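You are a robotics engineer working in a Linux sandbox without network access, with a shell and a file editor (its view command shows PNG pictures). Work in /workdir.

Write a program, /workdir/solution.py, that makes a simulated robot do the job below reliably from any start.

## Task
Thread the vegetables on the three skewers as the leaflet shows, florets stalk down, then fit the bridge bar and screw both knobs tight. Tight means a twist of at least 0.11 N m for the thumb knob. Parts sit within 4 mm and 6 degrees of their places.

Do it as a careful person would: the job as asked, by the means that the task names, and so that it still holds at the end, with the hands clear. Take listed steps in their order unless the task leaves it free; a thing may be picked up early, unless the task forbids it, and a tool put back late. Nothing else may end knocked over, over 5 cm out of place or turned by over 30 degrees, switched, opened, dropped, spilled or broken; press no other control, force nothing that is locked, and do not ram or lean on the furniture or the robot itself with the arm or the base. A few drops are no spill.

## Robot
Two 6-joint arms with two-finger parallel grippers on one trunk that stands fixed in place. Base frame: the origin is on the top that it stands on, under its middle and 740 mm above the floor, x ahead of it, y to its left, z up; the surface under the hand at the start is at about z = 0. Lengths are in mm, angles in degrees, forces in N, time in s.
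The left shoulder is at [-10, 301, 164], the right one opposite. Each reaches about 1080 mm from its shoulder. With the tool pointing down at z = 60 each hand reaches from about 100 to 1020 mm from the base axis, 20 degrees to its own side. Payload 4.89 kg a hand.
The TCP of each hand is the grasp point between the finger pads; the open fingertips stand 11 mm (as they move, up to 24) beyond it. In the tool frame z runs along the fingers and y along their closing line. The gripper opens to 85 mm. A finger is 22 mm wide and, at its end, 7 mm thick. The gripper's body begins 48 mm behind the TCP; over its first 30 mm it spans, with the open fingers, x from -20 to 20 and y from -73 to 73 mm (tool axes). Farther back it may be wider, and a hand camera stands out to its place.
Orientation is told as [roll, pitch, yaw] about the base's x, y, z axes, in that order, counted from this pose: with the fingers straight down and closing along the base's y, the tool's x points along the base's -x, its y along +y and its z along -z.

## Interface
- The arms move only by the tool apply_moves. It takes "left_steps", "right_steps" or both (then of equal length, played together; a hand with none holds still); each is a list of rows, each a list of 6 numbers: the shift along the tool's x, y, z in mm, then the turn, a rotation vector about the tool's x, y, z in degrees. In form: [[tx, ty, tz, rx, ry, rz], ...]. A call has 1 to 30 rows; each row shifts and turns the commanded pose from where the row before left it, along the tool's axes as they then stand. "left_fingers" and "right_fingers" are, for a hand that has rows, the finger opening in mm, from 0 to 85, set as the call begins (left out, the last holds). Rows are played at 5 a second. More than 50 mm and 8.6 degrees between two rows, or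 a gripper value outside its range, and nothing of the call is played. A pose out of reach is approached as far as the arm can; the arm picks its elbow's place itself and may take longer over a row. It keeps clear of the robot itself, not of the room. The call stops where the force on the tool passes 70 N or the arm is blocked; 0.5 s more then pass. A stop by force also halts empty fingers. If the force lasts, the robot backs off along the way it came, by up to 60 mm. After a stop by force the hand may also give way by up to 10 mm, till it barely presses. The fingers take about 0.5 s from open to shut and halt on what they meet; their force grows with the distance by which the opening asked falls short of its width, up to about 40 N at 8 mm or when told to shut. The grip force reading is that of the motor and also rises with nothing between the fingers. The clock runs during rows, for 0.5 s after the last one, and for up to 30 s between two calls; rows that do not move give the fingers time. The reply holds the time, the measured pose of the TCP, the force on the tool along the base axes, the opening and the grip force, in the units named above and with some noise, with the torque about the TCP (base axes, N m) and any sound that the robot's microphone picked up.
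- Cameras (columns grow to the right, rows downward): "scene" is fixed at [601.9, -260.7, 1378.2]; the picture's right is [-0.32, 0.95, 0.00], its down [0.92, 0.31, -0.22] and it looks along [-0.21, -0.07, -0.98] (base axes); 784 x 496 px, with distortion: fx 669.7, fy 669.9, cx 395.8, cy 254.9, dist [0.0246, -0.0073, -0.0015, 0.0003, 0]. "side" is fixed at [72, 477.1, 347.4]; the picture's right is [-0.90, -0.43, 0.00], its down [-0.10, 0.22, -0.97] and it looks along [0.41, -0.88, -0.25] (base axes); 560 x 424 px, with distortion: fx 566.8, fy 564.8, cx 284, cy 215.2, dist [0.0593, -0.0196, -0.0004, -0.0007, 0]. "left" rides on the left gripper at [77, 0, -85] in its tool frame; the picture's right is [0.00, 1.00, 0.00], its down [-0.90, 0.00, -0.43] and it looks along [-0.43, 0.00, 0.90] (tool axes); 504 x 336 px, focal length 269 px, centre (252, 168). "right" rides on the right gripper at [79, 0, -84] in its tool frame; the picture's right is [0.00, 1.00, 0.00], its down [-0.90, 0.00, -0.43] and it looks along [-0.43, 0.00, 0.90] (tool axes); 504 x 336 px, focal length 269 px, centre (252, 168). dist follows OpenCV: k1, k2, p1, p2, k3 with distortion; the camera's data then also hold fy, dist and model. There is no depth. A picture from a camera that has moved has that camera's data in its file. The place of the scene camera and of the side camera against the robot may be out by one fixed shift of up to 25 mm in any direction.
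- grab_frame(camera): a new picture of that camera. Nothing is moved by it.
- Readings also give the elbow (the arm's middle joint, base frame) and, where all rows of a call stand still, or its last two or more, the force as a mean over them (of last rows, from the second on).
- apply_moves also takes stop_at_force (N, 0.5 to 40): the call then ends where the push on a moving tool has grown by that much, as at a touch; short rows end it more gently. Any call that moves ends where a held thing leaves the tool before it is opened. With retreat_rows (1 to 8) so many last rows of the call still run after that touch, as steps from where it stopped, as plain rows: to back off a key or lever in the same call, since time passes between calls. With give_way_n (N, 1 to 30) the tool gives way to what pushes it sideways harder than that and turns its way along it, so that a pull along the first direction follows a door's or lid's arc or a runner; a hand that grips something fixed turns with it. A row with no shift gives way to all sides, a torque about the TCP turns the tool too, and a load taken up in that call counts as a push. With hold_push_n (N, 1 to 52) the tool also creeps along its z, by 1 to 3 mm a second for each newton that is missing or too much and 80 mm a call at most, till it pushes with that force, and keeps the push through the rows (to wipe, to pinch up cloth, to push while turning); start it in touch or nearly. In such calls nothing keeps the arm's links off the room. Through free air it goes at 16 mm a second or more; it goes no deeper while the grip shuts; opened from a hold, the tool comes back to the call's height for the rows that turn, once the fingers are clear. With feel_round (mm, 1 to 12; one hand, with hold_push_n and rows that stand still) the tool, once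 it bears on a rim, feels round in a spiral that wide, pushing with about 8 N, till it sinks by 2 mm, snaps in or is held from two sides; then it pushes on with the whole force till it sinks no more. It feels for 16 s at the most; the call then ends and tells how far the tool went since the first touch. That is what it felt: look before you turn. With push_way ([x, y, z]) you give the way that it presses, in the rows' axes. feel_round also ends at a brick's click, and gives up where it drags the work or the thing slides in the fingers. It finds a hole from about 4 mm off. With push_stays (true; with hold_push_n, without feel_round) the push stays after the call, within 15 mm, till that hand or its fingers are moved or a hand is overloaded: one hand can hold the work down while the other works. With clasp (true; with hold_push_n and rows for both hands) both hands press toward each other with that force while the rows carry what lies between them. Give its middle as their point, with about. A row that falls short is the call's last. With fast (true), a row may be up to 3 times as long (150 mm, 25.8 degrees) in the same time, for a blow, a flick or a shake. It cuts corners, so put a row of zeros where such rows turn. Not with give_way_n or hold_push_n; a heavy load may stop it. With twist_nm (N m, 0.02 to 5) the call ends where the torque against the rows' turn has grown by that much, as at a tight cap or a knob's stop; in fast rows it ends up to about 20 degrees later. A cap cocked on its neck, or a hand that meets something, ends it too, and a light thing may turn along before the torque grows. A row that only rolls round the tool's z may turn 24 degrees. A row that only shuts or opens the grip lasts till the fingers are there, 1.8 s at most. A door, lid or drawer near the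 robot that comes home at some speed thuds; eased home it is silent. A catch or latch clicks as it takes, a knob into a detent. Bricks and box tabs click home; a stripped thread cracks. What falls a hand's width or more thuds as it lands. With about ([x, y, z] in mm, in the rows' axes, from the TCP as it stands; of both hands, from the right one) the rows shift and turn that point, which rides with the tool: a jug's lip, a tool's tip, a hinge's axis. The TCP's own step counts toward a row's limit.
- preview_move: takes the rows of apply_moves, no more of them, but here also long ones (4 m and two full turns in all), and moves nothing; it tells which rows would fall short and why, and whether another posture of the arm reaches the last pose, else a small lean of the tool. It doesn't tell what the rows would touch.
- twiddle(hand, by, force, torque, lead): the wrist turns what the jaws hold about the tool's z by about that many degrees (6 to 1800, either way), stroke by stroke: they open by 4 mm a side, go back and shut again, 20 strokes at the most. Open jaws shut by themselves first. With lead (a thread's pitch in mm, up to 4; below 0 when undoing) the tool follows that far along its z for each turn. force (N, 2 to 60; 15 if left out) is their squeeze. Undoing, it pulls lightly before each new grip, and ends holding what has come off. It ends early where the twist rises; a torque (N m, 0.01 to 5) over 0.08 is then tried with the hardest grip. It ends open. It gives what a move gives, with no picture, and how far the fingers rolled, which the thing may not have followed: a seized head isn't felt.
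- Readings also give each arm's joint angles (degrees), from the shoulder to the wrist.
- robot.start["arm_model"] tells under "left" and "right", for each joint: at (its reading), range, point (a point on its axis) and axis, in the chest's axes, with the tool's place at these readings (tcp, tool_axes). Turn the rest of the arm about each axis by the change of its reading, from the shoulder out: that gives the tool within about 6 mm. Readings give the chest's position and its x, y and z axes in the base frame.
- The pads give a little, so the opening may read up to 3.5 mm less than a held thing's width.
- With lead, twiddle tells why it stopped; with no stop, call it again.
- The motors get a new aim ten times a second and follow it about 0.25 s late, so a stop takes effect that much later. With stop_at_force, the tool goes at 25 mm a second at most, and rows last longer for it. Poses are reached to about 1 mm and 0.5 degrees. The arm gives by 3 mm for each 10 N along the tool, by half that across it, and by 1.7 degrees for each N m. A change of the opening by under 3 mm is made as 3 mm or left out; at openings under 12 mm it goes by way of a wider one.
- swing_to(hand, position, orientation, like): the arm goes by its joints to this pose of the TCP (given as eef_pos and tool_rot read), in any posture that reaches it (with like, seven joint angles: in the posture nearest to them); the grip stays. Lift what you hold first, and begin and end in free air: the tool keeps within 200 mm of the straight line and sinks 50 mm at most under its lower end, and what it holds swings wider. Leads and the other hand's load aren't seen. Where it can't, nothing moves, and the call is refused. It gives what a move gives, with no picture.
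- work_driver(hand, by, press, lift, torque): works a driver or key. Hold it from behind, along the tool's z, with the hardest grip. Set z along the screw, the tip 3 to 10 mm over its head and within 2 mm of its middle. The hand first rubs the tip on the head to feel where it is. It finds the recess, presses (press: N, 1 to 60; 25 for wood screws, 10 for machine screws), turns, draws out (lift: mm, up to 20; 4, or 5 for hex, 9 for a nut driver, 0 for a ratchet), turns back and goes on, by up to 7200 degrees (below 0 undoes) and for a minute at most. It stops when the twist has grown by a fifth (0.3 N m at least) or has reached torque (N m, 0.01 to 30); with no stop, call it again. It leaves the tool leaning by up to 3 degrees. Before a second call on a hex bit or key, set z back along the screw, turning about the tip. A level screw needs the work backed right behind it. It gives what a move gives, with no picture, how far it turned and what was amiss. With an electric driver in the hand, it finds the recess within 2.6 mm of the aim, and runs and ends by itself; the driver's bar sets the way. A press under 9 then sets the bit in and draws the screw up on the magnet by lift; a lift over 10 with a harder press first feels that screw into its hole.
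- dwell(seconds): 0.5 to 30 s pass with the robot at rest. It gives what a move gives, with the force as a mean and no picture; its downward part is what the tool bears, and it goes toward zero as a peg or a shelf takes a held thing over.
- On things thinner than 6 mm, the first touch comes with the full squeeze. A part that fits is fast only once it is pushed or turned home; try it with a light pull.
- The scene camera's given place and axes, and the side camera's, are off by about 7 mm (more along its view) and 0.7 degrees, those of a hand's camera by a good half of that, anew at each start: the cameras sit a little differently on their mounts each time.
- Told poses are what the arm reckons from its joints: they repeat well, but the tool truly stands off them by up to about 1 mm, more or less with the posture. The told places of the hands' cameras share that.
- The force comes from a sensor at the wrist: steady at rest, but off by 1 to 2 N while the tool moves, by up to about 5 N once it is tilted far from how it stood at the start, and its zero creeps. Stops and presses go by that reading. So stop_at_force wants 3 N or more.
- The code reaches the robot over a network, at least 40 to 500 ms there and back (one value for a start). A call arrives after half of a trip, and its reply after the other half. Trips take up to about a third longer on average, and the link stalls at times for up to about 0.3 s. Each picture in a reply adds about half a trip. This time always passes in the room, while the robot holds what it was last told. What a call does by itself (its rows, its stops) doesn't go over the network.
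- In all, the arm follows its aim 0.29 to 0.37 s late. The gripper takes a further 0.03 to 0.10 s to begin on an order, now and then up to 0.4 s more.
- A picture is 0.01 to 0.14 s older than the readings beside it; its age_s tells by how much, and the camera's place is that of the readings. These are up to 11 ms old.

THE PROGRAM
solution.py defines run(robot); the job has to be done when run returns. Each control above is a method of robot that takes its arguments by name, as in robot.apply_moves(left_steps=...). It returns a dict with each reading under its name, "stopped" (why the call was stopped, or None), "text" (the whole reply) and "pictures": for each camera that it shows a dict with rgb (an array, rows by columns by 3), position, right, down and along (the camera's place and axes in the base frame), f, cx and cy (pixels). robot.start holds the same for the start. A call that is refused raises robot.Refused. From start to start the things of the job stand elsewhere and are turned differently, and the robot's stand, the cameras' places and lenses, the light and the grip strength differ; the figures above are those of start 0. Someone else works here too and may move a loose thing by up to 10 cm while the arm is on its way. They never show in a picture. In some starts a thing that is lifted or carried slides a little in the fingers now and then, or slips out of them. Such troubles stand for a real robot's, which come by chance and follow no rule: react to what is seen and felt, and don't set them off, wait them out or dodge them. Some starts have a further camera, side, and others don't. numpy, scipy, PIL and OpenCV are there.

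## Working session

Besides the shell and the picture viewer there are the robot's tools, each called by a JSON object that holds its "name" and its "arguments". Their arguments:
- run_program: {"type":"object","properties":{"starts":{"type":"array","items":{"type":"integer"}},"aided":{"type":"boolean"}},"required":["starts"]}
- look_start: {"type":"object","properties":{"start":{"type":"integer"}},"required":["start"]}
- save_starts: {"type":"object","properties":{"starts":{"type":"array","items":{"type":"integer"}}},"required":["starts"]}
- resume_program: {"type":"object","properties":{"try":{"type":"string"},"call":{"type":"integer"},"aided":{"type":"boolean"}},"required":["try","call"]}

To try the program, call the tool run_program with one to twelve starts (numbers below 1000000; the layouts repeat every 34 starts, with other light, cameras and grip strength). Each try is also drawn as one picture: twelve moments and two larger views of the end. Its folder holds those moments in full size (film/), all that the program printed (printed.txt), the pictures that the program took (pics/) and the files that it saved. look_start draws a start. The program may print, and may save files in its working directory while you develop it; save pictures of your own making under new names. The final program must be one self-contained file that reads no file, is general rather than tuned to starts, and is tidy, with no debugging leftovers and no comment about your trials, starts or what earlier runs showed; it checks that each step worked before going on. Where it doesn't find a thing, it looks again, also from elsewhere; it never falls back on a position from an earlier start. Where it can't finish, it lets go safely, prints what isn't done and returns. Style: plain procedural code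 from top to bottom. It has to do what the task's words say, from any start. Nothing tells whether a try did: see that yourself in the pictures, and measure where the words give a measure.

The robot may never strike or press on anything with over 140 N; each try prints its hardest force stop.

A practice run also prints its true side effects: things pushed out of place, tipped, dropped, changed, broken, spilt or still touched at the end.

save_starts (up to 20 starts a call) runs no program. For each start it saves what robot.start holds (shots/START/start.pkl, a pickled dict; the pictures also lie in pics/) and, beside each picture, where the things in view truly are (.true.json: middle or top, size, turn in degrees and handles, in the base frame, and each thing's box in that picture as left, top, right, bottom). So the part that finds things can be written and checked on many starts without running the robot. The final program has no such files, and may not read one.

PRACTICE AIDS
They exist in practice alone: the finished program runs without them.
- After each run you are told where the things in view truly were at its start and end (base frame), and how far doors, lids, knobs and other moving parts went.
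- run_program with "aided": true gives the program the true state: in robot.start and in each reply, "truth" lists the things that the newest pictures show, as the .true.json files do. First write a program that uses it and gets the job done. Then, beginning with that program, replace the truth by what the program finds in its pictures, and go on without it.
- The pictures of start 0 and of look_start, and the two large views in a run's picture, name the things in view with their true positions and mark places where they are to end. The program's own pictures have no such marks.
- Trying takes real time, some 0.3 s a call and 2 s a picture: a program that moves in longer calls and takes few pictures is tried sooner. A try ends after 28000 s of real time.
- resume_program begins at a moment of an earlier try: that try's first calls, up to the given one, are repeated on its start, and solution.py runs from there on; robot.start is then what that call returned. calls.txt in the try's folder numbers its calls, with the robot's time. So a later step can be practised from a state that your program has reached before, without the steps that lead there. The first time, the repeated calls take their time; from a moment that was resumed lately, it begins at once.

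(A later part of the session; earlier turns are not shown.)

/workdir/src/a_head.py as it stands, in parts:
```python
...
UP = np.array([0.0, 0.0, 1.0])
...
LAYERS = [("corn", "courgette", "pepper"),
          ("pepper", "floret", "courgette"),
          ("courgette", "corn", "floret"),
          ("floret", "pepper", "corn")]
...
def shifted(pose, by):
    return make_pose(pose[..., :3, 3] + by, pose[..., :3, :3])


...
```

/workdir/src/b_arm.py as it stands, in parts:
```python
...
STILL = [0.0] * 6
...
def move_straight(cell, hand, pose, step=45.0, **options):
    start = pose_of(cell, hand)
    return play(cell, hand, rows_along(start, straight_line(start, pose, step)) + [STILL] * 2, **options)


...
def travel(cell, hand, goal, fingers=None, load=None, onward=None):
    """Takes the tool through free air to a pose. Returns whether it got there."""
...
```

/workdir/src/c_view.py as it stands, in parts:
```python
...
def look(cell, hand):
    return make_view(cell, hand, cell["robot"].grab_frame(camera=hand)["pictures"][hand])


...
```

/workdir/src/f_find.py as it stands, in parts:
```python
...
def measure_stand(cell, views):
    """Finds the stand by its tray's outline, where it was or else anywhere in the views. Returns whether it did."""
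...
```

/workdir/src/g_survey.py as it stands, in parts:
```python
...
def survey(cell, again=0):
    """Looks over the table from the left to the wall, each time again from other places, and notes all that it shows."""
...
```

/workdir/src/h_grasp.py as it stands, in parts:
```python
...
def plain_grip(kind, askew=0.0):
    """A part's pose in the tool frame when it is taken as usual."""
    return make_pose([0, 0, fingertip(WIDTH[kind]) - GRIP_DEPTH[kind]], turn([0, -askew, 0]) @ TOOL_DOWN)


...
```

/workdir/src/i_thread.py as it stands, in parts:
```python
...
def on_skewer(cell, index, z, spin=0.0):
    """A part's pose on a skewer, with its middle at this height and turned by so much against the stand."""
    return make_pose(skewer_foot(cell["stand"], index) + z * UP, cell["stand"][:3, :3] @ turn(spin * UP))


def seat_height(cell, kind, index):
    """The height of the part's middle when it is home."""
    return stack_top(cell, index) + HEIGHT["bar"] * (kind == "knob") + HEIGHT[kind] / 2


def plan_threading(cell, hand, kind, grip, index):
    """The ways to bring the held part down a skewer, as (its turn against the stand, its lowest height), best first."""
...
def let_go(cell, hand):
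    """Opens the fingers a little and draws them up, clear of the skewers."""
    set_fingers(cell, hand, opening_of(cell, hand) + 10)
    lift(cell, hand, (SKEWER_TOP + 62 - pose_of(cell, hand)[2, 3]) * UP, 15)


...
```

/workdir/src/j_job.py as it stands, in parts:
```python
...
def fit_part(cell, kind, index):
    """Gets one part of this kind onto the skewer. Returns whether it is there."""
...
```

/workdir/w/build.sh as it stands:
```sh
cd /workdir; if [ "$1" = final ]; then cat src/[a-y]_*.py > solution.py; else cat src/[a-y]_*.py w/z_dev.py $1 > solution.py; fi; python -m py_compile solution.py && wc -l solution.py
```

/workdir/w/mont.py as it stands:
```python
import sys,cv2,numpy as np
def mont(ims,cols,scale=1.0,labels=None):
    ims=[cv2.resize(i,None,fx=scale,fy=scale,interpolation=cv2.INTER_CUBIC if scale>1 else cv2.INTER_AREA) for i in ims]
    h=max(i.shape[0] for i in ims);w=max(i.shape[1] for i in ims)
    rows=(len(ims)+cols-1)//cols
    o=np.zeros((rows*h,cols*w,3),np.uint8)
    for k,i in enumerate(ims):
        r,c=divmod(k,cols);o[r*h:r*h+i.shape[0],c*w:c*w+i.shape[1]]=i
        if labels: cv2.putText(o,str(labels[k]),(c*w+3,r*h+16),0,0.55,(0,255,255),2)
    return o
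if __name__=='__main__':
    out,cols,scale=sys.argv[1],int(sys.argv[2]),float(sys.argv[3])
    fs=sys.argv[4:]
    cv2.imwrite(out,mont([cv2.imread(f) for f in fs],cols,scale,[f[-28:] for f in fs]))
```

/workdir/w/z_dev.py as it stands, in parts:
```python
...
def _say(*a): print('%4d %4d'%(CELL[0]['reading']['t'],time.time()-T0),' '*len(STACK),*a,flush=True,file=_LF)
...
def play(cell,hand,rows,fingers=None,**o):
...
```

```bash
cd /workdir; grep -v "measure_stand \[\|seen_on\|slide_seen" runs/021_start2/log.txt | cut -c1-330
```

```text
  44   30   learn_camera left True [-1.8  0.8  7.8] [-0.31, -0.22, 0.05]
  44   31  survey True wall -549.2461319956319 leaflets [[534.0, -342.0, 81.0], [576.0, 366.0, 522.0]] parts {'corn': 3, 'courgette': 6, 'pepper': 4, 'floret': 6, 'knob': 6, 'bar': 6}
  44   31  === corn on 0
  55   39    measure_part corn [459.5 -26.4  11. ] tilt 0.0 yaw -2.7 score 0.79 v[16, 17] err [-0.5  0.6  0. ] true tilt 0 yaw 166.0
  69   49   take left ok [-0.2 -0.  14.1] askew 0.2 w 42.9 14.6N F [0.0, 0.1, -0.5]
  88   66   enter True spin 345 aim [0. 0.] (-0.3,-0.2)6.8
  93   69  === courgette on 1
 101   76    measure_part courgette [192.9 -48.3  10. ] tilt 0.0 yaw 3.2 score 0.81 v[23, 24] err [-1.1  0.7  0. ] true tilt 0 yaw 93.0
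 114   85   take left ok [ 0.2 -0.  15.8] askew -0.0 w 38.0 13.2N F [0.3, -0.3, -0.3]
 133  102   enter True spin 345 aim [-0.1 -0.1] (-0.1,-0.5)7.3
 137  105  === pepper on 2
 146  113    measure_part pepper [ 238.3 -224.8    6. ] tilt 0.0 yaw -5.7 score 0.84 v[30, 31] err [-0.7  1.2  0. ] true tilt 0 yaw -94.0
 161  126   take left ok [ 0.2 -0.  19.9] askew 0.0 w 34.5 9.8N F [0.1, -0.2, -0.3]
 179  145   enter True spin 0 aim [-0.1 -0.2] (0.4,-0.0)6.1
 183  148  === pepper on 0
 192  156    measure_part pepper [ 295.8 -326.5   14. ] tilt 0.0 yaw -0.0 score 0.80 v[37, 38] err [-0.2  0.5  0. ] true tilt 0 yaw -90.0
 210  171   take left ok [-0.2  0.  20.1] askew 0.4 w 34.5 10.9N F [0.1, -0.1, -0.4]
 229  188   enter True spin 180 aim [-0.2 -0.1] (-0.2,-0.2)6.2
 233  192  === floret on 1
 242  200    measure_part floret [ 485.5 -246.2   24. ] tilt 0.0 yaw 120.7 score 0.47 v[44, 45] err [32.5  1.8  8. ] true tilt 0 yaw -162.0
 242  200   examine NOT THERE [ 485. -249.   16.]
 251  206   look_round [([452.0, -249.0], 0.7, 0), ([191.0, -48.0], 0.67, 0), ([533.0, -429.0], 0.78, 0)]
 260  213    measure_part floret [ 452.6 -247.7   16. ] tilt 0.0 yaw 0.6 score 0.71 v[48, 49] err [-0.4  0.3  0. ] true tilt 0 yaw -162.0
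 277  226   take left ok [ 0.2 -0.  14.7] askew -0.4 w 36.8 11.4N F [0.4, -0.4, -0.5]
 297  247   enter True spin 330 aim [-0.  -0.3] (0.1,0.2)7.3
 301  251  === courgette on 2
 311  258    measure_part courgette [481.4 235.5  10. ] tilt 0.0 yaw -1.8 score 0.85 v[55, 56] err [-0.6  0.5  0. ] true tilt 0 yaw -28.0
 327  270   take left ok [-0.4  0.  15.4] askew 0.5 w 36.5 11.4N F [-0.1, 0.0, -0.4]
 350  297   enter True spin 180 aim [-0.2 -0.1] (-0.3,0.3)7.3
 354  301  === courgette on 0
 364  308    measure_part courgette [404.5  91.7  18. ] tilt 0.0 yaw 10.4 score 0.73 v[62, 63] err [-0.5  0.7  0. ] true tilt 0 yaw 4.0
 377  318   take left ok [-0.   0.  15.1] askew -0.3 w 37.7 9.5N F [0.3, -0.5, -0.3]
 396  336   enter True spin 0 aim [-0.1 -0.1] (-0.3,-0.0)7.2
 400  340  === corn on 1
 409  347    measure_part corn [398.5 188.8  11. ] tilt 0.0 yaw -1.5 score 0.76 v[69, 70] err [-0.5  0.8  0. ] true tilt 0 yaw -36.0
 428  360   take left ok [-0.2  0.  13.8] askew -0.3 w 40.9 14.8N F [-0.1, 0.0, 0.1]
 446  382   enter True spin 180 aim [-0.  -0.2] (0.5,-0.8)6.5
 450  386  === floret on 2
 459  393   examine NOT THERE [191. -48.  16.]
 466  398   look_round [([533.0, -429.0], 0.78, 0), ([464.0, 21.0], 0.53, 0), ([269.0, -429.0], 0.59, 0)]
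 484  410    measure_part floret [ 530.9 -428.5   16. ] tilt 0.0 yaw -2.3 score 0.75 v[80, 81] err [-1.1 -0.5  0. ] true tilt 0 yaw -172.0
 498  421   take left ok [-3.7 -0.  14.9] askew -19.9 w 38.0 11.7N F [-1.4, -0.2, -0.5]
 519  440   enter True spin 180 aim [-0.2  0.1] (-0.1,-0.7)7.4
 524  444  === floret on 0
 533  452   examine NOT THERE [464.  21.  16.]
 540  457   look_round [([269.0, -429.0], 0.59, 0), ([482.0, 240.0], 0.62, 0), ([389.0, -93.0], 0.28, 0)]
 555  467    measure_part floret [ 270.3 -425.3   24. ] tilt 0.0 yaw 20.0 score 0.71 v[91, 92] err [-0.7 -0.3  0. ] true tilt 0 yaw -171.0
 568  477   take left ok [ 0.2  0.  15.4] askew 0.3 w 37.7 10.0N F [0.0, 0.2, -0.3]
 570  478    STOP ['sight_skewer'] [ 335.6 -334.9  156.2] w 34.5 0.1N F [-0.2, -0.6, 0.0] stopped in row 5 (left hand): the held thing left the tool; the commanded pose is now the measured one
 570  478   sight_skewer FAILED
 570  478   sight_skewer FAILED
 570  478   sight_skewer FAILED
 577  483   look_round [([467.0, -309.0], 0.49, 0), ([482.0, 240.0], 0.62, 0), ([389.0, -93.0], 0.28, 0)]
 586  491   examine NOT THERE [ 467. -309.   16.]
 594  496   look_round [([482.0, 240.0], 0.62, 0), ([389.0, -93.0], 0.28, 0), ([284.0, 33.0], 0.36, 0)]
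 603  504   examine NOT THERE [482. 240.  16.]
 610  509   look_round [([389.0, -93.0], 0.28, 0), ([284.0, 33.0], 0.36, 0), ([464.0, 36.0], 0.38, 0)]
 621  518   examine NOT THERE [389. -93.  16.]
 629  523   look_round [([464.0, 63.0], 0.48, 0), ([389.0, -93.0], 0.28, 1), ([464.0, 36.0], 0.38, 0)]
 639  531   examine NOT THERE [464.  63.  16.]
 646  535   look_round [([389.0, -93.0], 0.28, 1), ([464.0, -105.0], 0.34, 0), ([344.0, 30.0], 0.33, 0)]
 655  543   examine NOT THERE [ 464. -105.   16.]
 662  548   look_round [([389.0, -93.0], 0.28, 1), ([371.0, -303.0], 0.41, 0), ([281.0, 36.0], 0.34, 0)]
 672  556   examine NOT THERE [ 371. -303.   16.]
 679  561   look_round [([389.0, -93.0], 0.28, 1), ([281.0, 36.0], 0.34, 0), ([446.0, 72.0], 0.36, 0)]
 689  569   examine NOT THERE [281.  36.  16.]
 697  575   look_round [([389.0, -93.0], 0.28, 1), ([359.0, 36.0], 0.34, 0), ([467.0, 36.0], 0.38, 0)]
 732  601   survey True wall -549.2461319956319 leaflets [[534.0, -342.0, 81.0], [579.0, 366.0, 522.0]] parts {'corn': 1, 'courgette': 6, 'pepper': 2, 'floret': 7, 'knob': 9, 'bar': 6}
 742  609   examine NOT THERE [467.  36.  16.]
 749  614   look_round [([389.0, -93.0], 0.28, 1), ([284.0, 36.0], 0.38, 0), ([320.0, 33.0], 0.35, 0)]
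 759  622   examine NOT THERE [284.  36.  16.]
 766  627   look_round [([389.0, -93.0], 0.28, 1), ([284.0, 36.0], 0.38, 1), ([320.0, 33.0], 0.35, 0)]
 776  635   examine NOT THERE [320.  33.  16.]
 783  639   look_round [([389.0, -93.0], 0.28, 1), ([467.0, 36.0], 0.37, 0), ([404.0, 135.0], 0.43, 0)]
 793  647   examine NOT THERE [467.  36.  16.]
 800  652   look_round [([287.0, 36.0], 0.48, 0), ([389.0, -93.0], 0.28, 1), ([293.0, 144.0], 0.49, 0)]
 809  660   examine NOT THERE [287.  36.  16.]
 816  665   look_round [([389.0, -93.0], 0.28, 1), ([467.0, 36.0], 0.37, 1), ([416.0, 30.0], 0.31, 0)]
 826  673   examine NOT THERE [416.  30.  16.]
 833  677   look_round [([284.0, 30.0], 0.41, 0), ([389.0, -93.0], 0.28, 1), ([467.0, 36.0], 0.37, 1)]
 843  685   examine NOT THERE [284.  30.  16.]
 850  690   look_round [([389.0, -93.0], 0.28, 1), ([467.0, 36.0], 0.37, 1), ([464.0, 84.0], 0.32, 0)]
 860  698   examine NOT THERE [464.  84.  16.]
 866  702   look_round [([389.0, -93.0], 0.28, 1), ([347.0, 30.0], 0.34, 0), ([464.0, -81.0], 0.29, 0)]
 876  710   examine NOT THERE [347.  30.  16.]
 883  715   look_round [([389.0, -93.0], 0.28, 1), ([347.0, 30.0], 0.34, 1), ([464.0, -81.0], 0.29, 0)]
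 917  740   survey True wall -549.2461319956319 leaflets [[534.0, -342.0, 81.0], [579.0, 366.0, 522.0]] parts {'corn': 1, 'courgette': 6, 'pepper': 2, 'floret': 7, 'knob': 10, 'bar': 6}
 929  751   examine NOT THERE [464.  36.  16.]
 936  756   look_round [([389.0, -93.0], 0.28, 1), ([467.0, -105.0], 0.33, 0), ([287.0, 39.0], 0.32, 0)]
 946  764   examine NOT THERE [ 467. -105.   16.]
 953  769   look_round [([386.0, -162.0], 0.31, 0), ([389.0, -93.0], 0.28, 1), ([467.0, 93.0], 0.44, 0)]
 962  777   examine NOT THERE [ 386. -162.   16.]
 969  781   look_round [([320.0, -393.0], 0.56, 0), ([386.0, -162.0], 0.31, 1), ([389.0, -93.0], 0.28, 1)]
 978  789    measure_part floret [ 314.4 -381.3   24.6] tilt 65.5 yaw 122.0 score 0.60 v[196, 197] err [-0.6 -0.3 -0.4] true tilt 56 yaw 151.0
 996  802   take left ok [-5.2  0.  15.4] askew 7.3 w 38.3 13.8N F [-2.4, -1.2, -1.5]
1018  829   enter True spin 0 aim [-0.1 -0. ] (-0.0,-0.2)7.6
1022  834  === pepper on 1
1036  844    measure_part pepper [ 464.2 -480.6    6. ] tilt 0.0 yaw -32.3 score 0.74 v[203, 204] err [ 0.2 -0.6  0. ] true tilt 0 yaw -32.0
1055  858   take left ok [ 3.8 -0.  23.1] askew 30.1 w 34.8 9.8N F [-1.0, -0.5, -0.6]
1072  875   enter True spin 0 aim [-0.1 -0.2] (-0.1,0.3)6.7
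1075  880  === corn on 2
1085  888    measure_part corn [196.8  93.3  11. ] tilt 0.0 yaw -21.1 score 0.84 v[210, 211] err [-0.2  1.3 -0. ] true tilt 0 yaw 93.0
1102  901   take left ok [-0.4 -0.  13.4] askew -0.1 w 41.2 14.2N F [-0.1, -0.2, -0.6]
1119  918   enter True spin 0 aim [-0.  -0.2] (-0.2,-0.0)7.9
1123  922  === bar on 1
1130  927    measure_part bar [ 467.8 -139.7    5. ] tilt 0.0 yaw -90.0 score 0.99 v[217, 218] err [-0.2  0.3  0. ] true tilt 0 yaw -90.0
1145  937   take left ok [-0.2  0.  21.8] askew 0.2 w 22.0 30.2N F [-0.2, 0.1, -0.9]
1159  953   enter True spin 0 aim [-0.1 -0.2] (-0.4,-0.5)7.8
1163  958  === knob on 0
1172  965    measure_part knob [259.8 -74.9   8.5] tilt 0.0 yaw 26.9 score 0.82 v[224, 225] err [-0.2  0.1 -0.5] true tilt 0 yaw 22.0
1187  977   take left ok [ 0.3  0.  18.4] askew 0.3 w 26.4 33.8N F [0.4, 0.0, 0.1]
1198  998   enter True spin 180 aim [-0.1 -0.2] (-0.2,-0.3)6.0
1198 1240    twiddle 720.0 [358.6, -50.5, 142.5] [0.0, 0.03, -0.02] None 
1249 1493    twiddle 720.0 [358.5, -51.2, 141.1] [-0.07, 0.0, 0.0] None 
1301 1778    twiddle 720.0 [357.9, -50.6, 139.0] [-0.09, 0.09, -0.01] None 
1353 1824    twiddle 13.0 [357.5, -50.6, 139.1] [-0.01, 0.01, 0.0] the twist at the wrist rose to the torque asked for 
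1365 1824   turn_knob True
1369 1827  === knob on 2
1378 1835    measure_part knob [ 160.8 -143.7    8.5] tilt 0.0 yaw 31.7 score 0.88 v[231, 232] err [-0.2  0.3 -0.5] true tilt 0 yaw -122.0
1391 1847   take left ok [ 0.7  0.  18.9] askew -0.4 w 26.4 37.4N F [0.3, 0.0, -0.3]
1405 1868   enter True spin 0 aim [-0.2 -0.1] (0.3,-0.6)6.1
1405 2001    twiddle 720.0 [358.4, -182.1, 144.1] [-0.07, 0.0, -0.02] None 
1455 2114    twiddle 720.0 [357.7, -182.4, 141.9] [-0.07, 0.02, -0.03] None 
1506 2224    twiddle 720.0 [357.3, -182.2, 140.0] [-0.04, 0.02, -0.01] None 
1558 2263    twiddle 0.0 [357.2, -182.2, 140.1] [-0.06, 0.04, -0.03] the twist at the wrist rose to the torque asked for 
1571 2263   turn_knob True
1581 2308    twiddle 19.0 [357.1, -48.9, 140.1] [-0.05, 0.07, -0.03] the twist at the wrist rose to the torque asked for 
1594 2308   turn_knob True
1598 2309  try_knob True
1604 2347    twiddle 0.0 [357.3, -180.6, 140.3] [-0.09, 0.1, -0.02] the twist at the wrist rose to the torque asked for 
1616 2347   turn_knob True
1620 2349  try_knob True
1641 2418  TORQUE [(-91.2, 0.13), (-93.0, 0.16), (-95.0, 0.22), (-97.0, 0.2), (-99.0, 0.21), (-100.9, 0.21), (-103.2, 0.2), (-104.9, 0.19), (-107.0, 0.24), (-108.8, 0.27)]
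1641 2419  [('roast', [358.0, -116.0, 62.0], -89.0), ('thumb', [357.0, -50.0, 120.0], 27.0), ('thumb', [358.0, -182.0, 120.0], 92.0)]
1657 2502  TORQUE [(-107.9, -0.27), (-106.1, -0.25), (-103.8, -0.15), (-102.0, -0.17), (-99.7, -0.21), (-97.9, -0.19), (-95.5, -0.12), (-93.6, -0.16), (-91.8, -0.15), (-89.6, -0.1), (-87.6, -0.04), (-85.7, -0.09)]
1657 2503  [('roast', [358.0, -116.0, 62.0], -89.0), ('thumb', [357.0, -50.0, 120.0], 27.0), ('thumb', [358.0, -182.0, 120.0], 113.0)]
```

View /workdir/runs/021_start2/film.png

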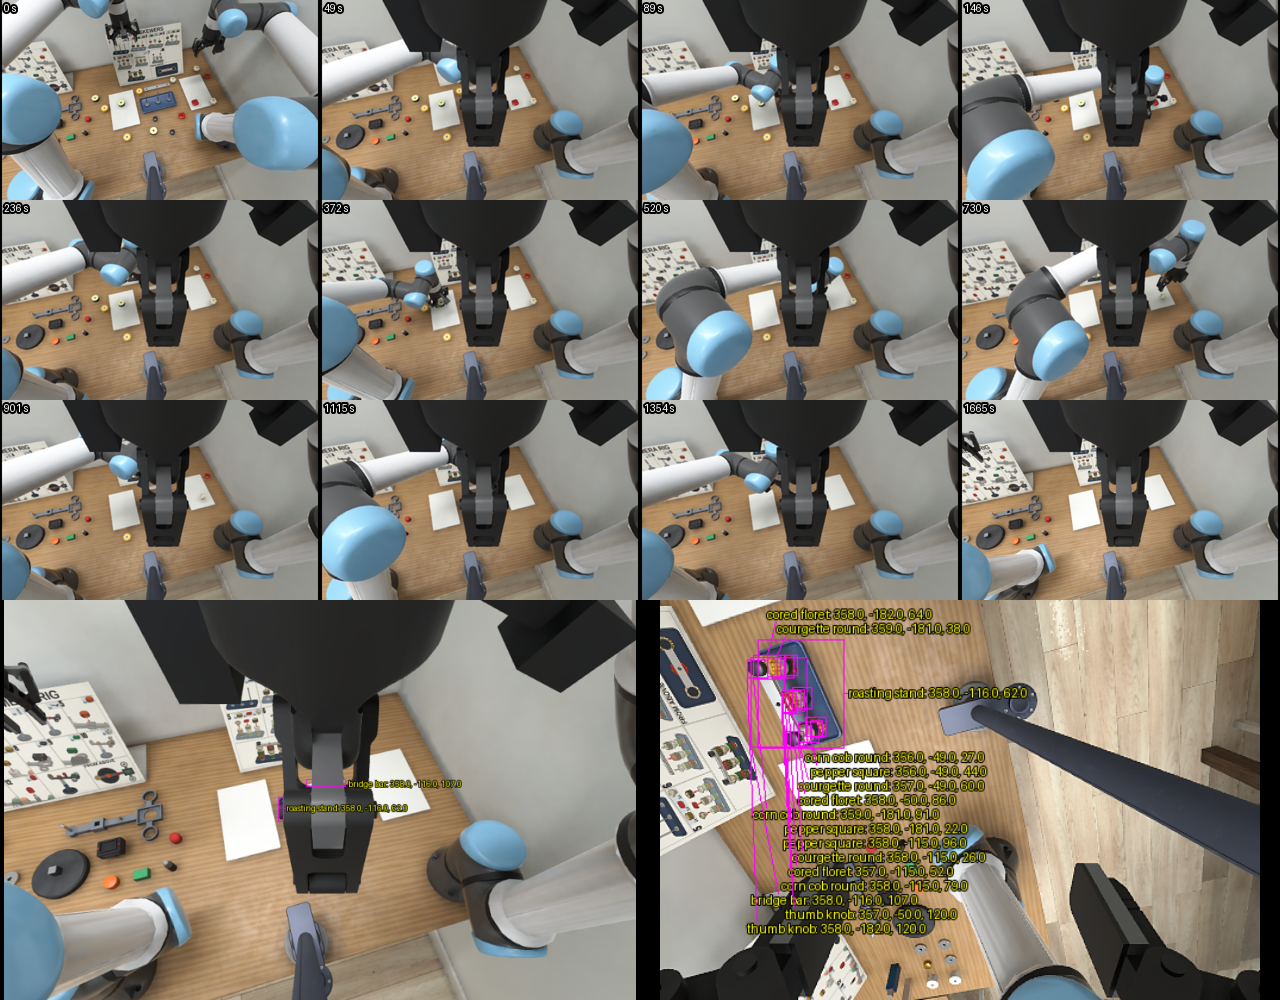

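```bash
cd /workdir; ls runs | head -40 | tr '\n' ' '; echo; cat w/x_prev.py | head -30; cat runs/021_start2/printed.txt; tail -5 runs/021_start2/calls.txt | cut -c1-300; grep -n twiddle runs/021_start2/calls.txt | cut -c1-200
```

```text
003_start12 004_start12 005_start0 006_start20 006_start3 006_start6 007_start12 008_start12 009_start6 010_start12 011_start12 012_start12 013_start12 014_start12 015_start10 015_start17 015_start30 016_start13 016_start30 017_start30 018_start30 019_start15 019_start2 019_start22 019_start24 019_start32 019_start7 020_start14 020_start3 020_start30 020_start5 021_start13 021_start2 


def do_job(cell):
    if not survey(cell,0): return
    R=[];rng=np.random.default_rng(1)
    for hand,count in (('right',700),('left',350)):
        take_over(cell,hand)
        for op,place,yaw in ((55,[330,-470,200],0),(55,[330,-380,200],90),(55,[330,-450,200],-90),(5,[330,-470,200],0)):
            if not travel(cell,hand,make_pose(place,tool_axes(0,20 if hand=='right' else 0,0)@turn(yaw*UP)) if hand=='right' else make_pose([330,-330,200],tool_axes(-25,0,0)@turn(yaw*UP)),op):
                print('no way',hand,op,place,yaw);continue
            j0=joints_of(cell,hand);n=0;t0=time.time();k0=len(R)
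            for _ in range(200):
                N=400
                a=np.radians(rng.uniform(-110,110,N));r=rng.uniform(95,230,N)
                P=np.c_[60+r*np.cos(a),-420+r*np.sin(a),rng.uniform(15,110,N)]
                w=rng.uniform(0,2*np.pi,N);lean=rng.uniform(0,70,N)
                A=turn(np.c_[np.cos(w),np.sin(w),0*w]*lean[:,None])@turn(rng.uniform(-180,180,N)[:,None]*UP)@TOOL_DOWN
                J,ok=solve_joints(cell,hand,make_pose(P,A));J=J[ok&(abs(J[:,5]-j0[5])<110)]
                room=clearance(cell,hand,J,op,floor=-15.)
                for j in J[(room>-12)&(room<22)][:12]:
                    share=1-np.linspace(1,0,31)[1:]**1.6
                    line=j0+share[:,None]*(j-j0)
                    if clearance(cell,hand,line,op,floor=-15.).min()<-13: continue
                    poses=arm_links(cell,hand,line)[0]
                    try: txt=cell['robot'].preview_move(**{hand+'_steps':rows_along(pose_of(cell,hand),poses)})['text']
                    except Exception as e: txt='REFUSED '+str(e)
                    R.append(dict(hand=hand,op=op,line=line,txt=txt,other=joints_of(cell,OTHER[hand])));n+=1
                if n>=count/4 or time.time()-t0>240: break
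            print(hand,op,n,sum('fall short' in r['txt'] for r in R[k0:]),time.time()-t0,flush=True)
    pickle.dump(R,open('prev.pkl','wb'))
Done: all threaded, the bar is on and both knobs are tight.
real 2510 s cpu 133 s
879 1657.2 s grab_frame
880 1658.8 s apply_moves
881 1660.7 s apply_moves
882 1660.8 s preview_move
883 1665.1 s apply_moves
799:799 1249.8 s twiddle
800:800 1301.4 s twiddle
801:801 1353.9 s twiddle
802:802 1365.9 s twiddle
829:829 1455.3 s twiddle
830:830 1506.4 s twiddle
831:831 1558.0 s twiddle
832:832 1571.1 s twiddle
841:841 1594.6 s twiddle
849:849 1616.5 s twiddle
```

```bash
cd /workdir; cat w/ed.py; cat w/t_det.py; cat w/ds.py | head -60; ls w
```

```text
s=path=None
def edit(p):
    global s,path
    save();path='/workdir/'+p;s=open(path).read()
def save():
    if path: open(path,'w').write(s)
def sub(a,b,new):
    global s
    i=s.index(a);j=s.index(b,i) if b else len(s)
    s=s[:i]+new+s[j:]
def rep(a,b):
    global s
    assert a in s,a
    s=s.replace(a,b)
import atexit;atexit.register(save)
from ds import *
RUNS=['019_start2/','019_start32','019_start7','019_start24','019_start15','019_start22','016_start30','016_start13','014_start12']
def ld(r): return loadj(r.rstrip('/')+('/..' if 0 else '')) if not r.endswith('/') else loadj(r[:-1]+'/../'+r[:-1].replace('2','[2]')[:0]+r[:-1]) 
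def ld(r):
    D=pickle.load(open('/workdir/runs/%s/views.pkl'%r.rstrip('/'),'rb'));cell=D['cell'];V=D['views']
    for n,v in enumerate(V): v['n']=n
    cell.update(stacks=[[],[],[]],bar_on=False)
    return cell,V,D
def survey_test(r):
    cell,V,D=ld(r);sv=[v for v in V[:24] if v['tag']=='survey']
    for v in sv: develop(cell,v)
    ch=cell['chart']=top_view(cell,sv)
    T={tuple(t['centre']):t for v in sv for t in v['all'] or []}
    out=[]
    for k in HEIGHT:
        tr=[np.array(c) for c,t in T.items() if KIND.get(t['name'][:4])==k];C=candidates(ch,k)
        good=[max([s for p,s in C if np.linalg.norm(p[:2,3]-c[:2])<15],default=0) for c in tr]
        bad=[(s,p) for p,s in C if all(np.linalg.norm(p[:2,3]-c[:2])>=15 for c in tr)]
        def what(p):
            t=min(T.values(),key=lambda t:np.linalg.norm(np.array(t['centre'][:2])-p[:2,3]))
            return KIND.get(t['name'][:4],'leaf')[:4] if np.linalg.norm(np.array(t['centre'][:2])-p[:2,3])<20 else '%d,%d'%tuple(p[:2,3]-cell['stand'][:2,3])
        out.append('   %-9s %s | %d: %s'%(k,' '.join('%.2f'%g for g in good),len(bad),' '.join('%.2f(%s)'%(s,what(p)) for s,p in bad[:4])))
    print(r);print('\n'.join(out))
    return ch
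if __name__=='__main__':
    ims=[cmap(survey_test(r))[::-1,::-1][20:250,40:450] for r in RUNS]
    cv2.imwrite('w/a.png',np.vstack([np.hstack(ims[i:i+3]) for i in (0,3,6)]))
import sys,pickle,glob,os
sys.path.insert(0,'/workdir/w')
from mont import mont
for f in sorted(glob.glob('/workdir/src/[a-y]_*.py')): exec(compile(open(f).read(),f,'exec'))
def load(run):
    D=pickle.load(open(glob.glob(f'/workdir/runs/{run}*/views.pkl')[0],'rb'))
    V=D['views']
    cell=dict(shoulder={'left':np.array([60.,420,164]),'right':np.array([60.,-420,164])},stacks=[[],[],[]],bar_on=False,stand=None,calibrated=set(),camera_error={h:np.eye(4) for h in SIDE})
    cell['gains']={h:colour_gains([v['raw'] for v in V if v['hand']==h and v['tag'] in('start','survey')]) for h in SIDE}
    for v in V: develop(cell,v)
    return cell,V,D['truth']
def bgr(v): return np.clip(v['rgb'][...,::-1],0,255).astype('u1').copy()
def crop(v,c,r=45,k=2,im=None):
    u=project(v,np.array(c,float))
    return cv2.resize(cv2.getRectSubPix(bgr(v) if im is None else im,(2*r,2*r),(float(u[0]-.5),float(u[1]-.5))),None,fx=k,fy=k,interpolation=cv2.INTER_CUBIC)
def loadc(run):
    f=f'/workdir/w/cal_{run}.pkl'
    cell,V,T=load(run)
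    if not os.path.exists(f):
        for h in SIDE:
            vs=[v for v in V if v['hand']==h]
            if len(vs)>3: calibrate(cell,h,vs)
        pickle.dump(cell['camera_error'],open(f,'wb'))
    cell['camera_error']=pickle.load(open(f,'rb'));cell['calibrated']=set(SIDE)
    for v in V: develop(cell,v)
    return cell,V,T
def ortho(v,pose,xr,yr,z=0,k=4):
    X,Y=np.meshgrid(np.arange(xr[0],xr[1],1/k)+.5/k,np.arange(yr[0],yr[1],1/k)+.5/k)
    P=carry(pose,np.stack([X,Y,0*X+z],-1).reshape(-1,3)).reshape(X.shape+(3,))
    u=project(v,P).astype('f4')-.5
    return cv2.remap(bgr(v),u[...,0],u[...,1],cv2.INTER_CUBIC)
def grid(im,xr,yr,k,xs=(),ys=(),c=(0,255,255)):
    o=im.copy()
    for x in xs: o[::3,int((x-xr[0])*k)]=c
    for y in ys: o[int((y-yr[0])*k),::3]=c
    return o
def tpose(t): return make_pose(t['centre'],turn([0,0,t['yaw']]))
np.set_printoptions(precision=2,suppress=True,linewidth=160)
COL={'wood':(40,80,120),'white':(230,230,230),'tray':(255,80,0),'corn':(0,160,255),'flesh':(0,255,0),'peel':(0,110,0),'pepper':(0,0,255),'floret':(255,0,255),'knob':(160,160,0)}
def cmap(M):
    o=sum(M[k][...,None]*np.array(c) for k,c in COL.items());return np.clip(o,0,255).astype('u1')
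KIND={'corn':'corn','pepp':'pepper','cour':'courgette','core':'floret','thum':'knob','brid':'bar','roas':'stand'}
def overlay(v,kind,P,r=45,k=3,reach=3,c=None):
    c=P[:3,3] if c is None else c
    u=project(v,np.array(c,float));im=crop(v,c,r,k)
    for pts,out,mat,role in contours(kind,P,v):
        px=project(v,pts);off,pl=nearest_edges(v,px,out,mat,role,reach)
        for p,e,w in zip(px,px+out*off[:,None],pl):
            q=((p-u+r)*k).astype(int);cv2.circle(im,tuple(q.tolist()),1,(0,255,255),-1)
            q=((e-u+r)*k).astype(int)
            if w>.3: cv2.circle(im,tuple(q.tolist()),1,(255,0,0),-1)
    return im
def fs(s): return ' '.join('%s%.2f'%(k[0],s[k]) for k in sorted(s))
def loadj(run,calibrated=True):
    """a run of the full pipeline"""
    D=pickle.load(open(glob.glob(f'/workdir/runs/{run}*/views.pkl')[0],'rb'))
    cell=D['cell'];V=D['views']
    if not calibrated: cell['calibrated']=set();cell['camera_error']={h:np.eye(4) for h in SIDE}
    for n,v in enumerate(V): develop(cell,v);v['n']=n
    cell['survey']=[v for v in V if v['tag'] in('start','survey')]
a.png
b.png
build.sh
c.png
cal_006_start20.pkl
cal_006_start3.pkl
cal_006_start6.pkl
cam.py
d.png
dev_base.py
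dev_data.py
dev_grip.py
dev_phys.py
ds.py
e1.py
ed.py
kin0.py
lib0.py
mont.py
o1.txt
o2.txt
plan2.txt
prev2.pkl
prev3.pkl
src_v1
src_v2
src_v3
stat.py
t1.py
t2.py
t3.py
t_cal.py
t_cal2.py
t_det.py
t_exam.py
t_plan.py
t_plan2.py
t_tray.py
truth.py
x_data.py
x_hard.py
x_near.py
x_prev.py
x_torque.py
z_dev.py
```

```bash
cd /workdir; cat > w/x_torque2.py <<'EOF'


def do_job(cell):
    if not survey(cell,0): return
    cell['stacks']=[[l[i] for l in LAYERS] for i in range(3)]
    cell['bar_on']=fit_part(cell,'bar',1)
    if not cell['bar_on'] or not fit_part(cell,'knob',2): return
    hand=cell['hand'];index=2;grip=plain_grip('knob');z=seat_height(cell,'knob',index)
    spin=plan_threading(cell,hand,'knob',grip,index)[0][0]
    tool=on_skewer(cell,index,z+.5,spin)@np.linalg.inv(grip)
    travel(cell,hand,shifted(tool,50*UP),45);measure_stand(cell,[look(cell,hand)])
    tool=on_skewer(cell,index,z+.5,spin)@np.linalg.inv(grip)
    move_straight(cell,hand,shifted(tool,30*UP));move_straight(cell,hand,tool,4,stop_at_force=5)
    def tq(n=3):
        o=[]
        for _ in range(n):
            r=cell['reading']=cell['robot'].dwell(seconds=0.5);o.append(r[hand+'_torque'][2])
        return o
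    _say('open',tq(8));_say(cell['reading']['text'][:1500])
    play(cell,hand,[STILL]*5,18);_say('shut',tq(8))
    for k in range(30):
        play(cell,hand,[[0,0,0,0,0,2.5]]*2+[STILL]*2);r=cell['reading'];a=r[hand+'_torque'][2];o=tq(3)
        _say('TQ',r[hand+'_tool_rot'][2],a,o,r[hand+'_wrist_force'],r.get('heard',''))
        if k%6==5: look(cell,hand);_say([(t['name'][:5],t['centre'],t['yaw']) for t in TRUTH[0] or [] if t['name'][:4] in('thum','roas')])
        if min(np.abs(o))>1.0: break
    let_go(cell,hand);look(cell,hand);_say([(t['name'][:5],t['centre'],t['yaw']) for t in TRUTH[0] or [] if t['name'][:4] in('thum','roas')])
EOF
sh w/build.sh w/x_torque2.py
```

```text
1703 solution.py
```

{"name": "run_program", "arguments": {"starts": [2,12], "aided": true}}

```text
start 2: the program ran to its end; ended at 520 s after 277 calls; force stops 0; side effects: none; picture: runs/022_start2/film.png
truly, at the start (base frame, mm): roasting stand middle [359.0, -118.0, 62.0], turned -90.0 degrees; corn cob round middle [460.0, -27.0, 11.0], turned 166.0 degrees; pepper square middle [296.0, -327.0, 14.0], turned -90.0 degrees; courgette round middle [482.0, 235.0, 10.0], turned -28.0 degrees; cored floret middle [532.0, -428.0, 16.0], turned -172.0 degrees; courgette round middle [405.0, 91.0, 18.0], turned 4.0 degrees; cored floret middle [271.0, -425.0, 24.0], turned -171.0 degrees; corn cob round middle [197.0, 92.0, 11.0], turned 93.0 degrees; pepper square middle [239.0, -226.0, 6.0], turned -94.0 degrees; pepper square middle [464.0, -480.0, 6.0], turned -32.0 degrees; courgette round middle [194.0, -49.0, 10.0], turned 93.0 degrees; cored floret middle [486.0, -250.0, 16.0], turned -162.0 degrees; corn cob round middle [399.0, 188.0, 11.0],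 turned -36.0 degrees; bridge bar middle [468.0, -140.0, 5.0], turned -90.0 degrees; thumb knob middle [260.0, -75.0, 9.0], turned 22.0 degrees; thumb knob middle [161.0, -144.0, 9.0], turned -122.0 degrees
truly, at the end (base frame, mm): roasting stand middle [356.0, -119.0, 62.0], turned -91.0 degrees; corn cob round middle [460.0, -27.0, 11.0], turned 166.0 degrees; pepper square middle [296.0, -327.0, 14.0], turned -90.0 degrees; courgette round middle [482.0, 235.0, 10.0], turned -28.0 degrees; cored floret middle [532.0, -428.0, 16.0], turned -172.0 degrees; courgette round middle [405.0, 91.0, 18.0], turned 4.0 degrees; cored floret middle [271.0, -425.0, 24.0], turned -171.0 degrees; corn cob round middle [197.0, 92.0, 11.0], turned 93.0 degrees; pepper square middle [239.0, -226.0, 6.0], turned -94.0 degrees; pepper square middle [464.0, -480.0, 6.0], turned -32.0 degrees; courgette round middle [194.0, -49.0, 10.0], turned 93.0 degrees; cored floret middle [486.0, -250.0, 16.0], turned -162.0 degrees; corn cob round middle [399.0, 188.0, 11.0], turned -36.0 degrees; bridge bar middle [355.0, -120.0, 21.0], turned -91.0 degrees; thumb knob middle [354.0, -185.0, 120.0], turned -88.0 degrees; thumb knob middle [161.0, -144.0, 9.0], turned -122.0 degrees
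Not done: left knob, right knob
real 582 s cpu 8 s

start 12: the program ran to its end; ended at 724 s after 513 calls; force stops 0; side effects: none; picture: runs/022_start12/film.png
truly, at the start (base frame, mm): roasting stand middle [368.0, -140.0, 62.0], turned -90.0 degrees; corn cob round middle [124.0, -23.0, 11.0], turned -92.0 degrees; pepper square middle [233.0, -132.0, 6.0], turned 102.0 degrees; courgette round middle [164.0, 122.0, 10.0], turned -33.0 degrees; cored floret middle [547.0, -452.0, 16.0], turned 52.0 degrees; courgette round middle [262.0, 50.0, 18.0], turned 11.0 degrees; cored floret middle [283.0, -357.0, 24.0], turned -57.0 degrees; corn cob round middle [203.0, -56.0, 11.0], turned -121.0 degrees; pepper square middle [284.0, -465.0, 6.0], turned -81.0 degrees; pepper square middle [372.0, -328.0, 14.0], turned 157.0 degrees; courgette round middle [382.0, 228.0, 10.0], turned -124.0 degrees; cored floret middle [83.0, -260.0, 16.0], turned -124.0 degrees; corn cob round middle [400.0, 48.0, 19.0], turned -64.0 degrees; bridge bar middle [468.0, -171.0, 5.0], turned 79.0 degrees; thumb knob middle [265.0, -71.0, 9.0], turned 96.0 degrees; thumb knob middle [207.0, -275.0, 9.0], turned 180.0 degrees
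truly, at the end (base frame, mm): roasting stand middle [368.0, -140.0, 62.0], turned -90.0 degrees; corn cob round middle [124.0, -23.0, 11.0], turned -92.0 degrees; pepper square middle [233.0, -132.0, 6.0], turned 102.0 degrees; courgette round middle [164.0, 122.0, 10.0], turned -33.0 degrees; cored floret middle [547.0, -452.0, 16.0], turned 52.0 degrees; courgette round middle [262.0, 50.0, 18.0], turned 11.0 degrees; cored floret middle [283.0, -357.0, 24.0], turned -57.0 degrees; corn cob round middle [203.0, -56.0, 11.0], turned -121.0 degrees; pepper square middle [284.0, -465.0, 6.0], turned -81.0 degrees; pepper square middle [372.0, -328.0, 14.0], turned 157.0 degrees; courgette round middle [382.0, 228.0, 10.0], turned -124.0 degrees; cored floret middle [83.0, -260.0, 16.0], turned -124.0 degrees; corn cob round middle [400.0, 48.0, 19.0], turned -64.0 degrees; bridge bar middle [368.0, -140.0, 21.0], turned 90.0 degrees; thumb knob middle [265.0, -71.0, 9.0], turned 96.0 degrees; thumb knob middle [207.0, -275.0, 9.0], turned 180.0 degrees
Not done: bridge bar, left knob, right knob
real 550 s cpu 58 s
```

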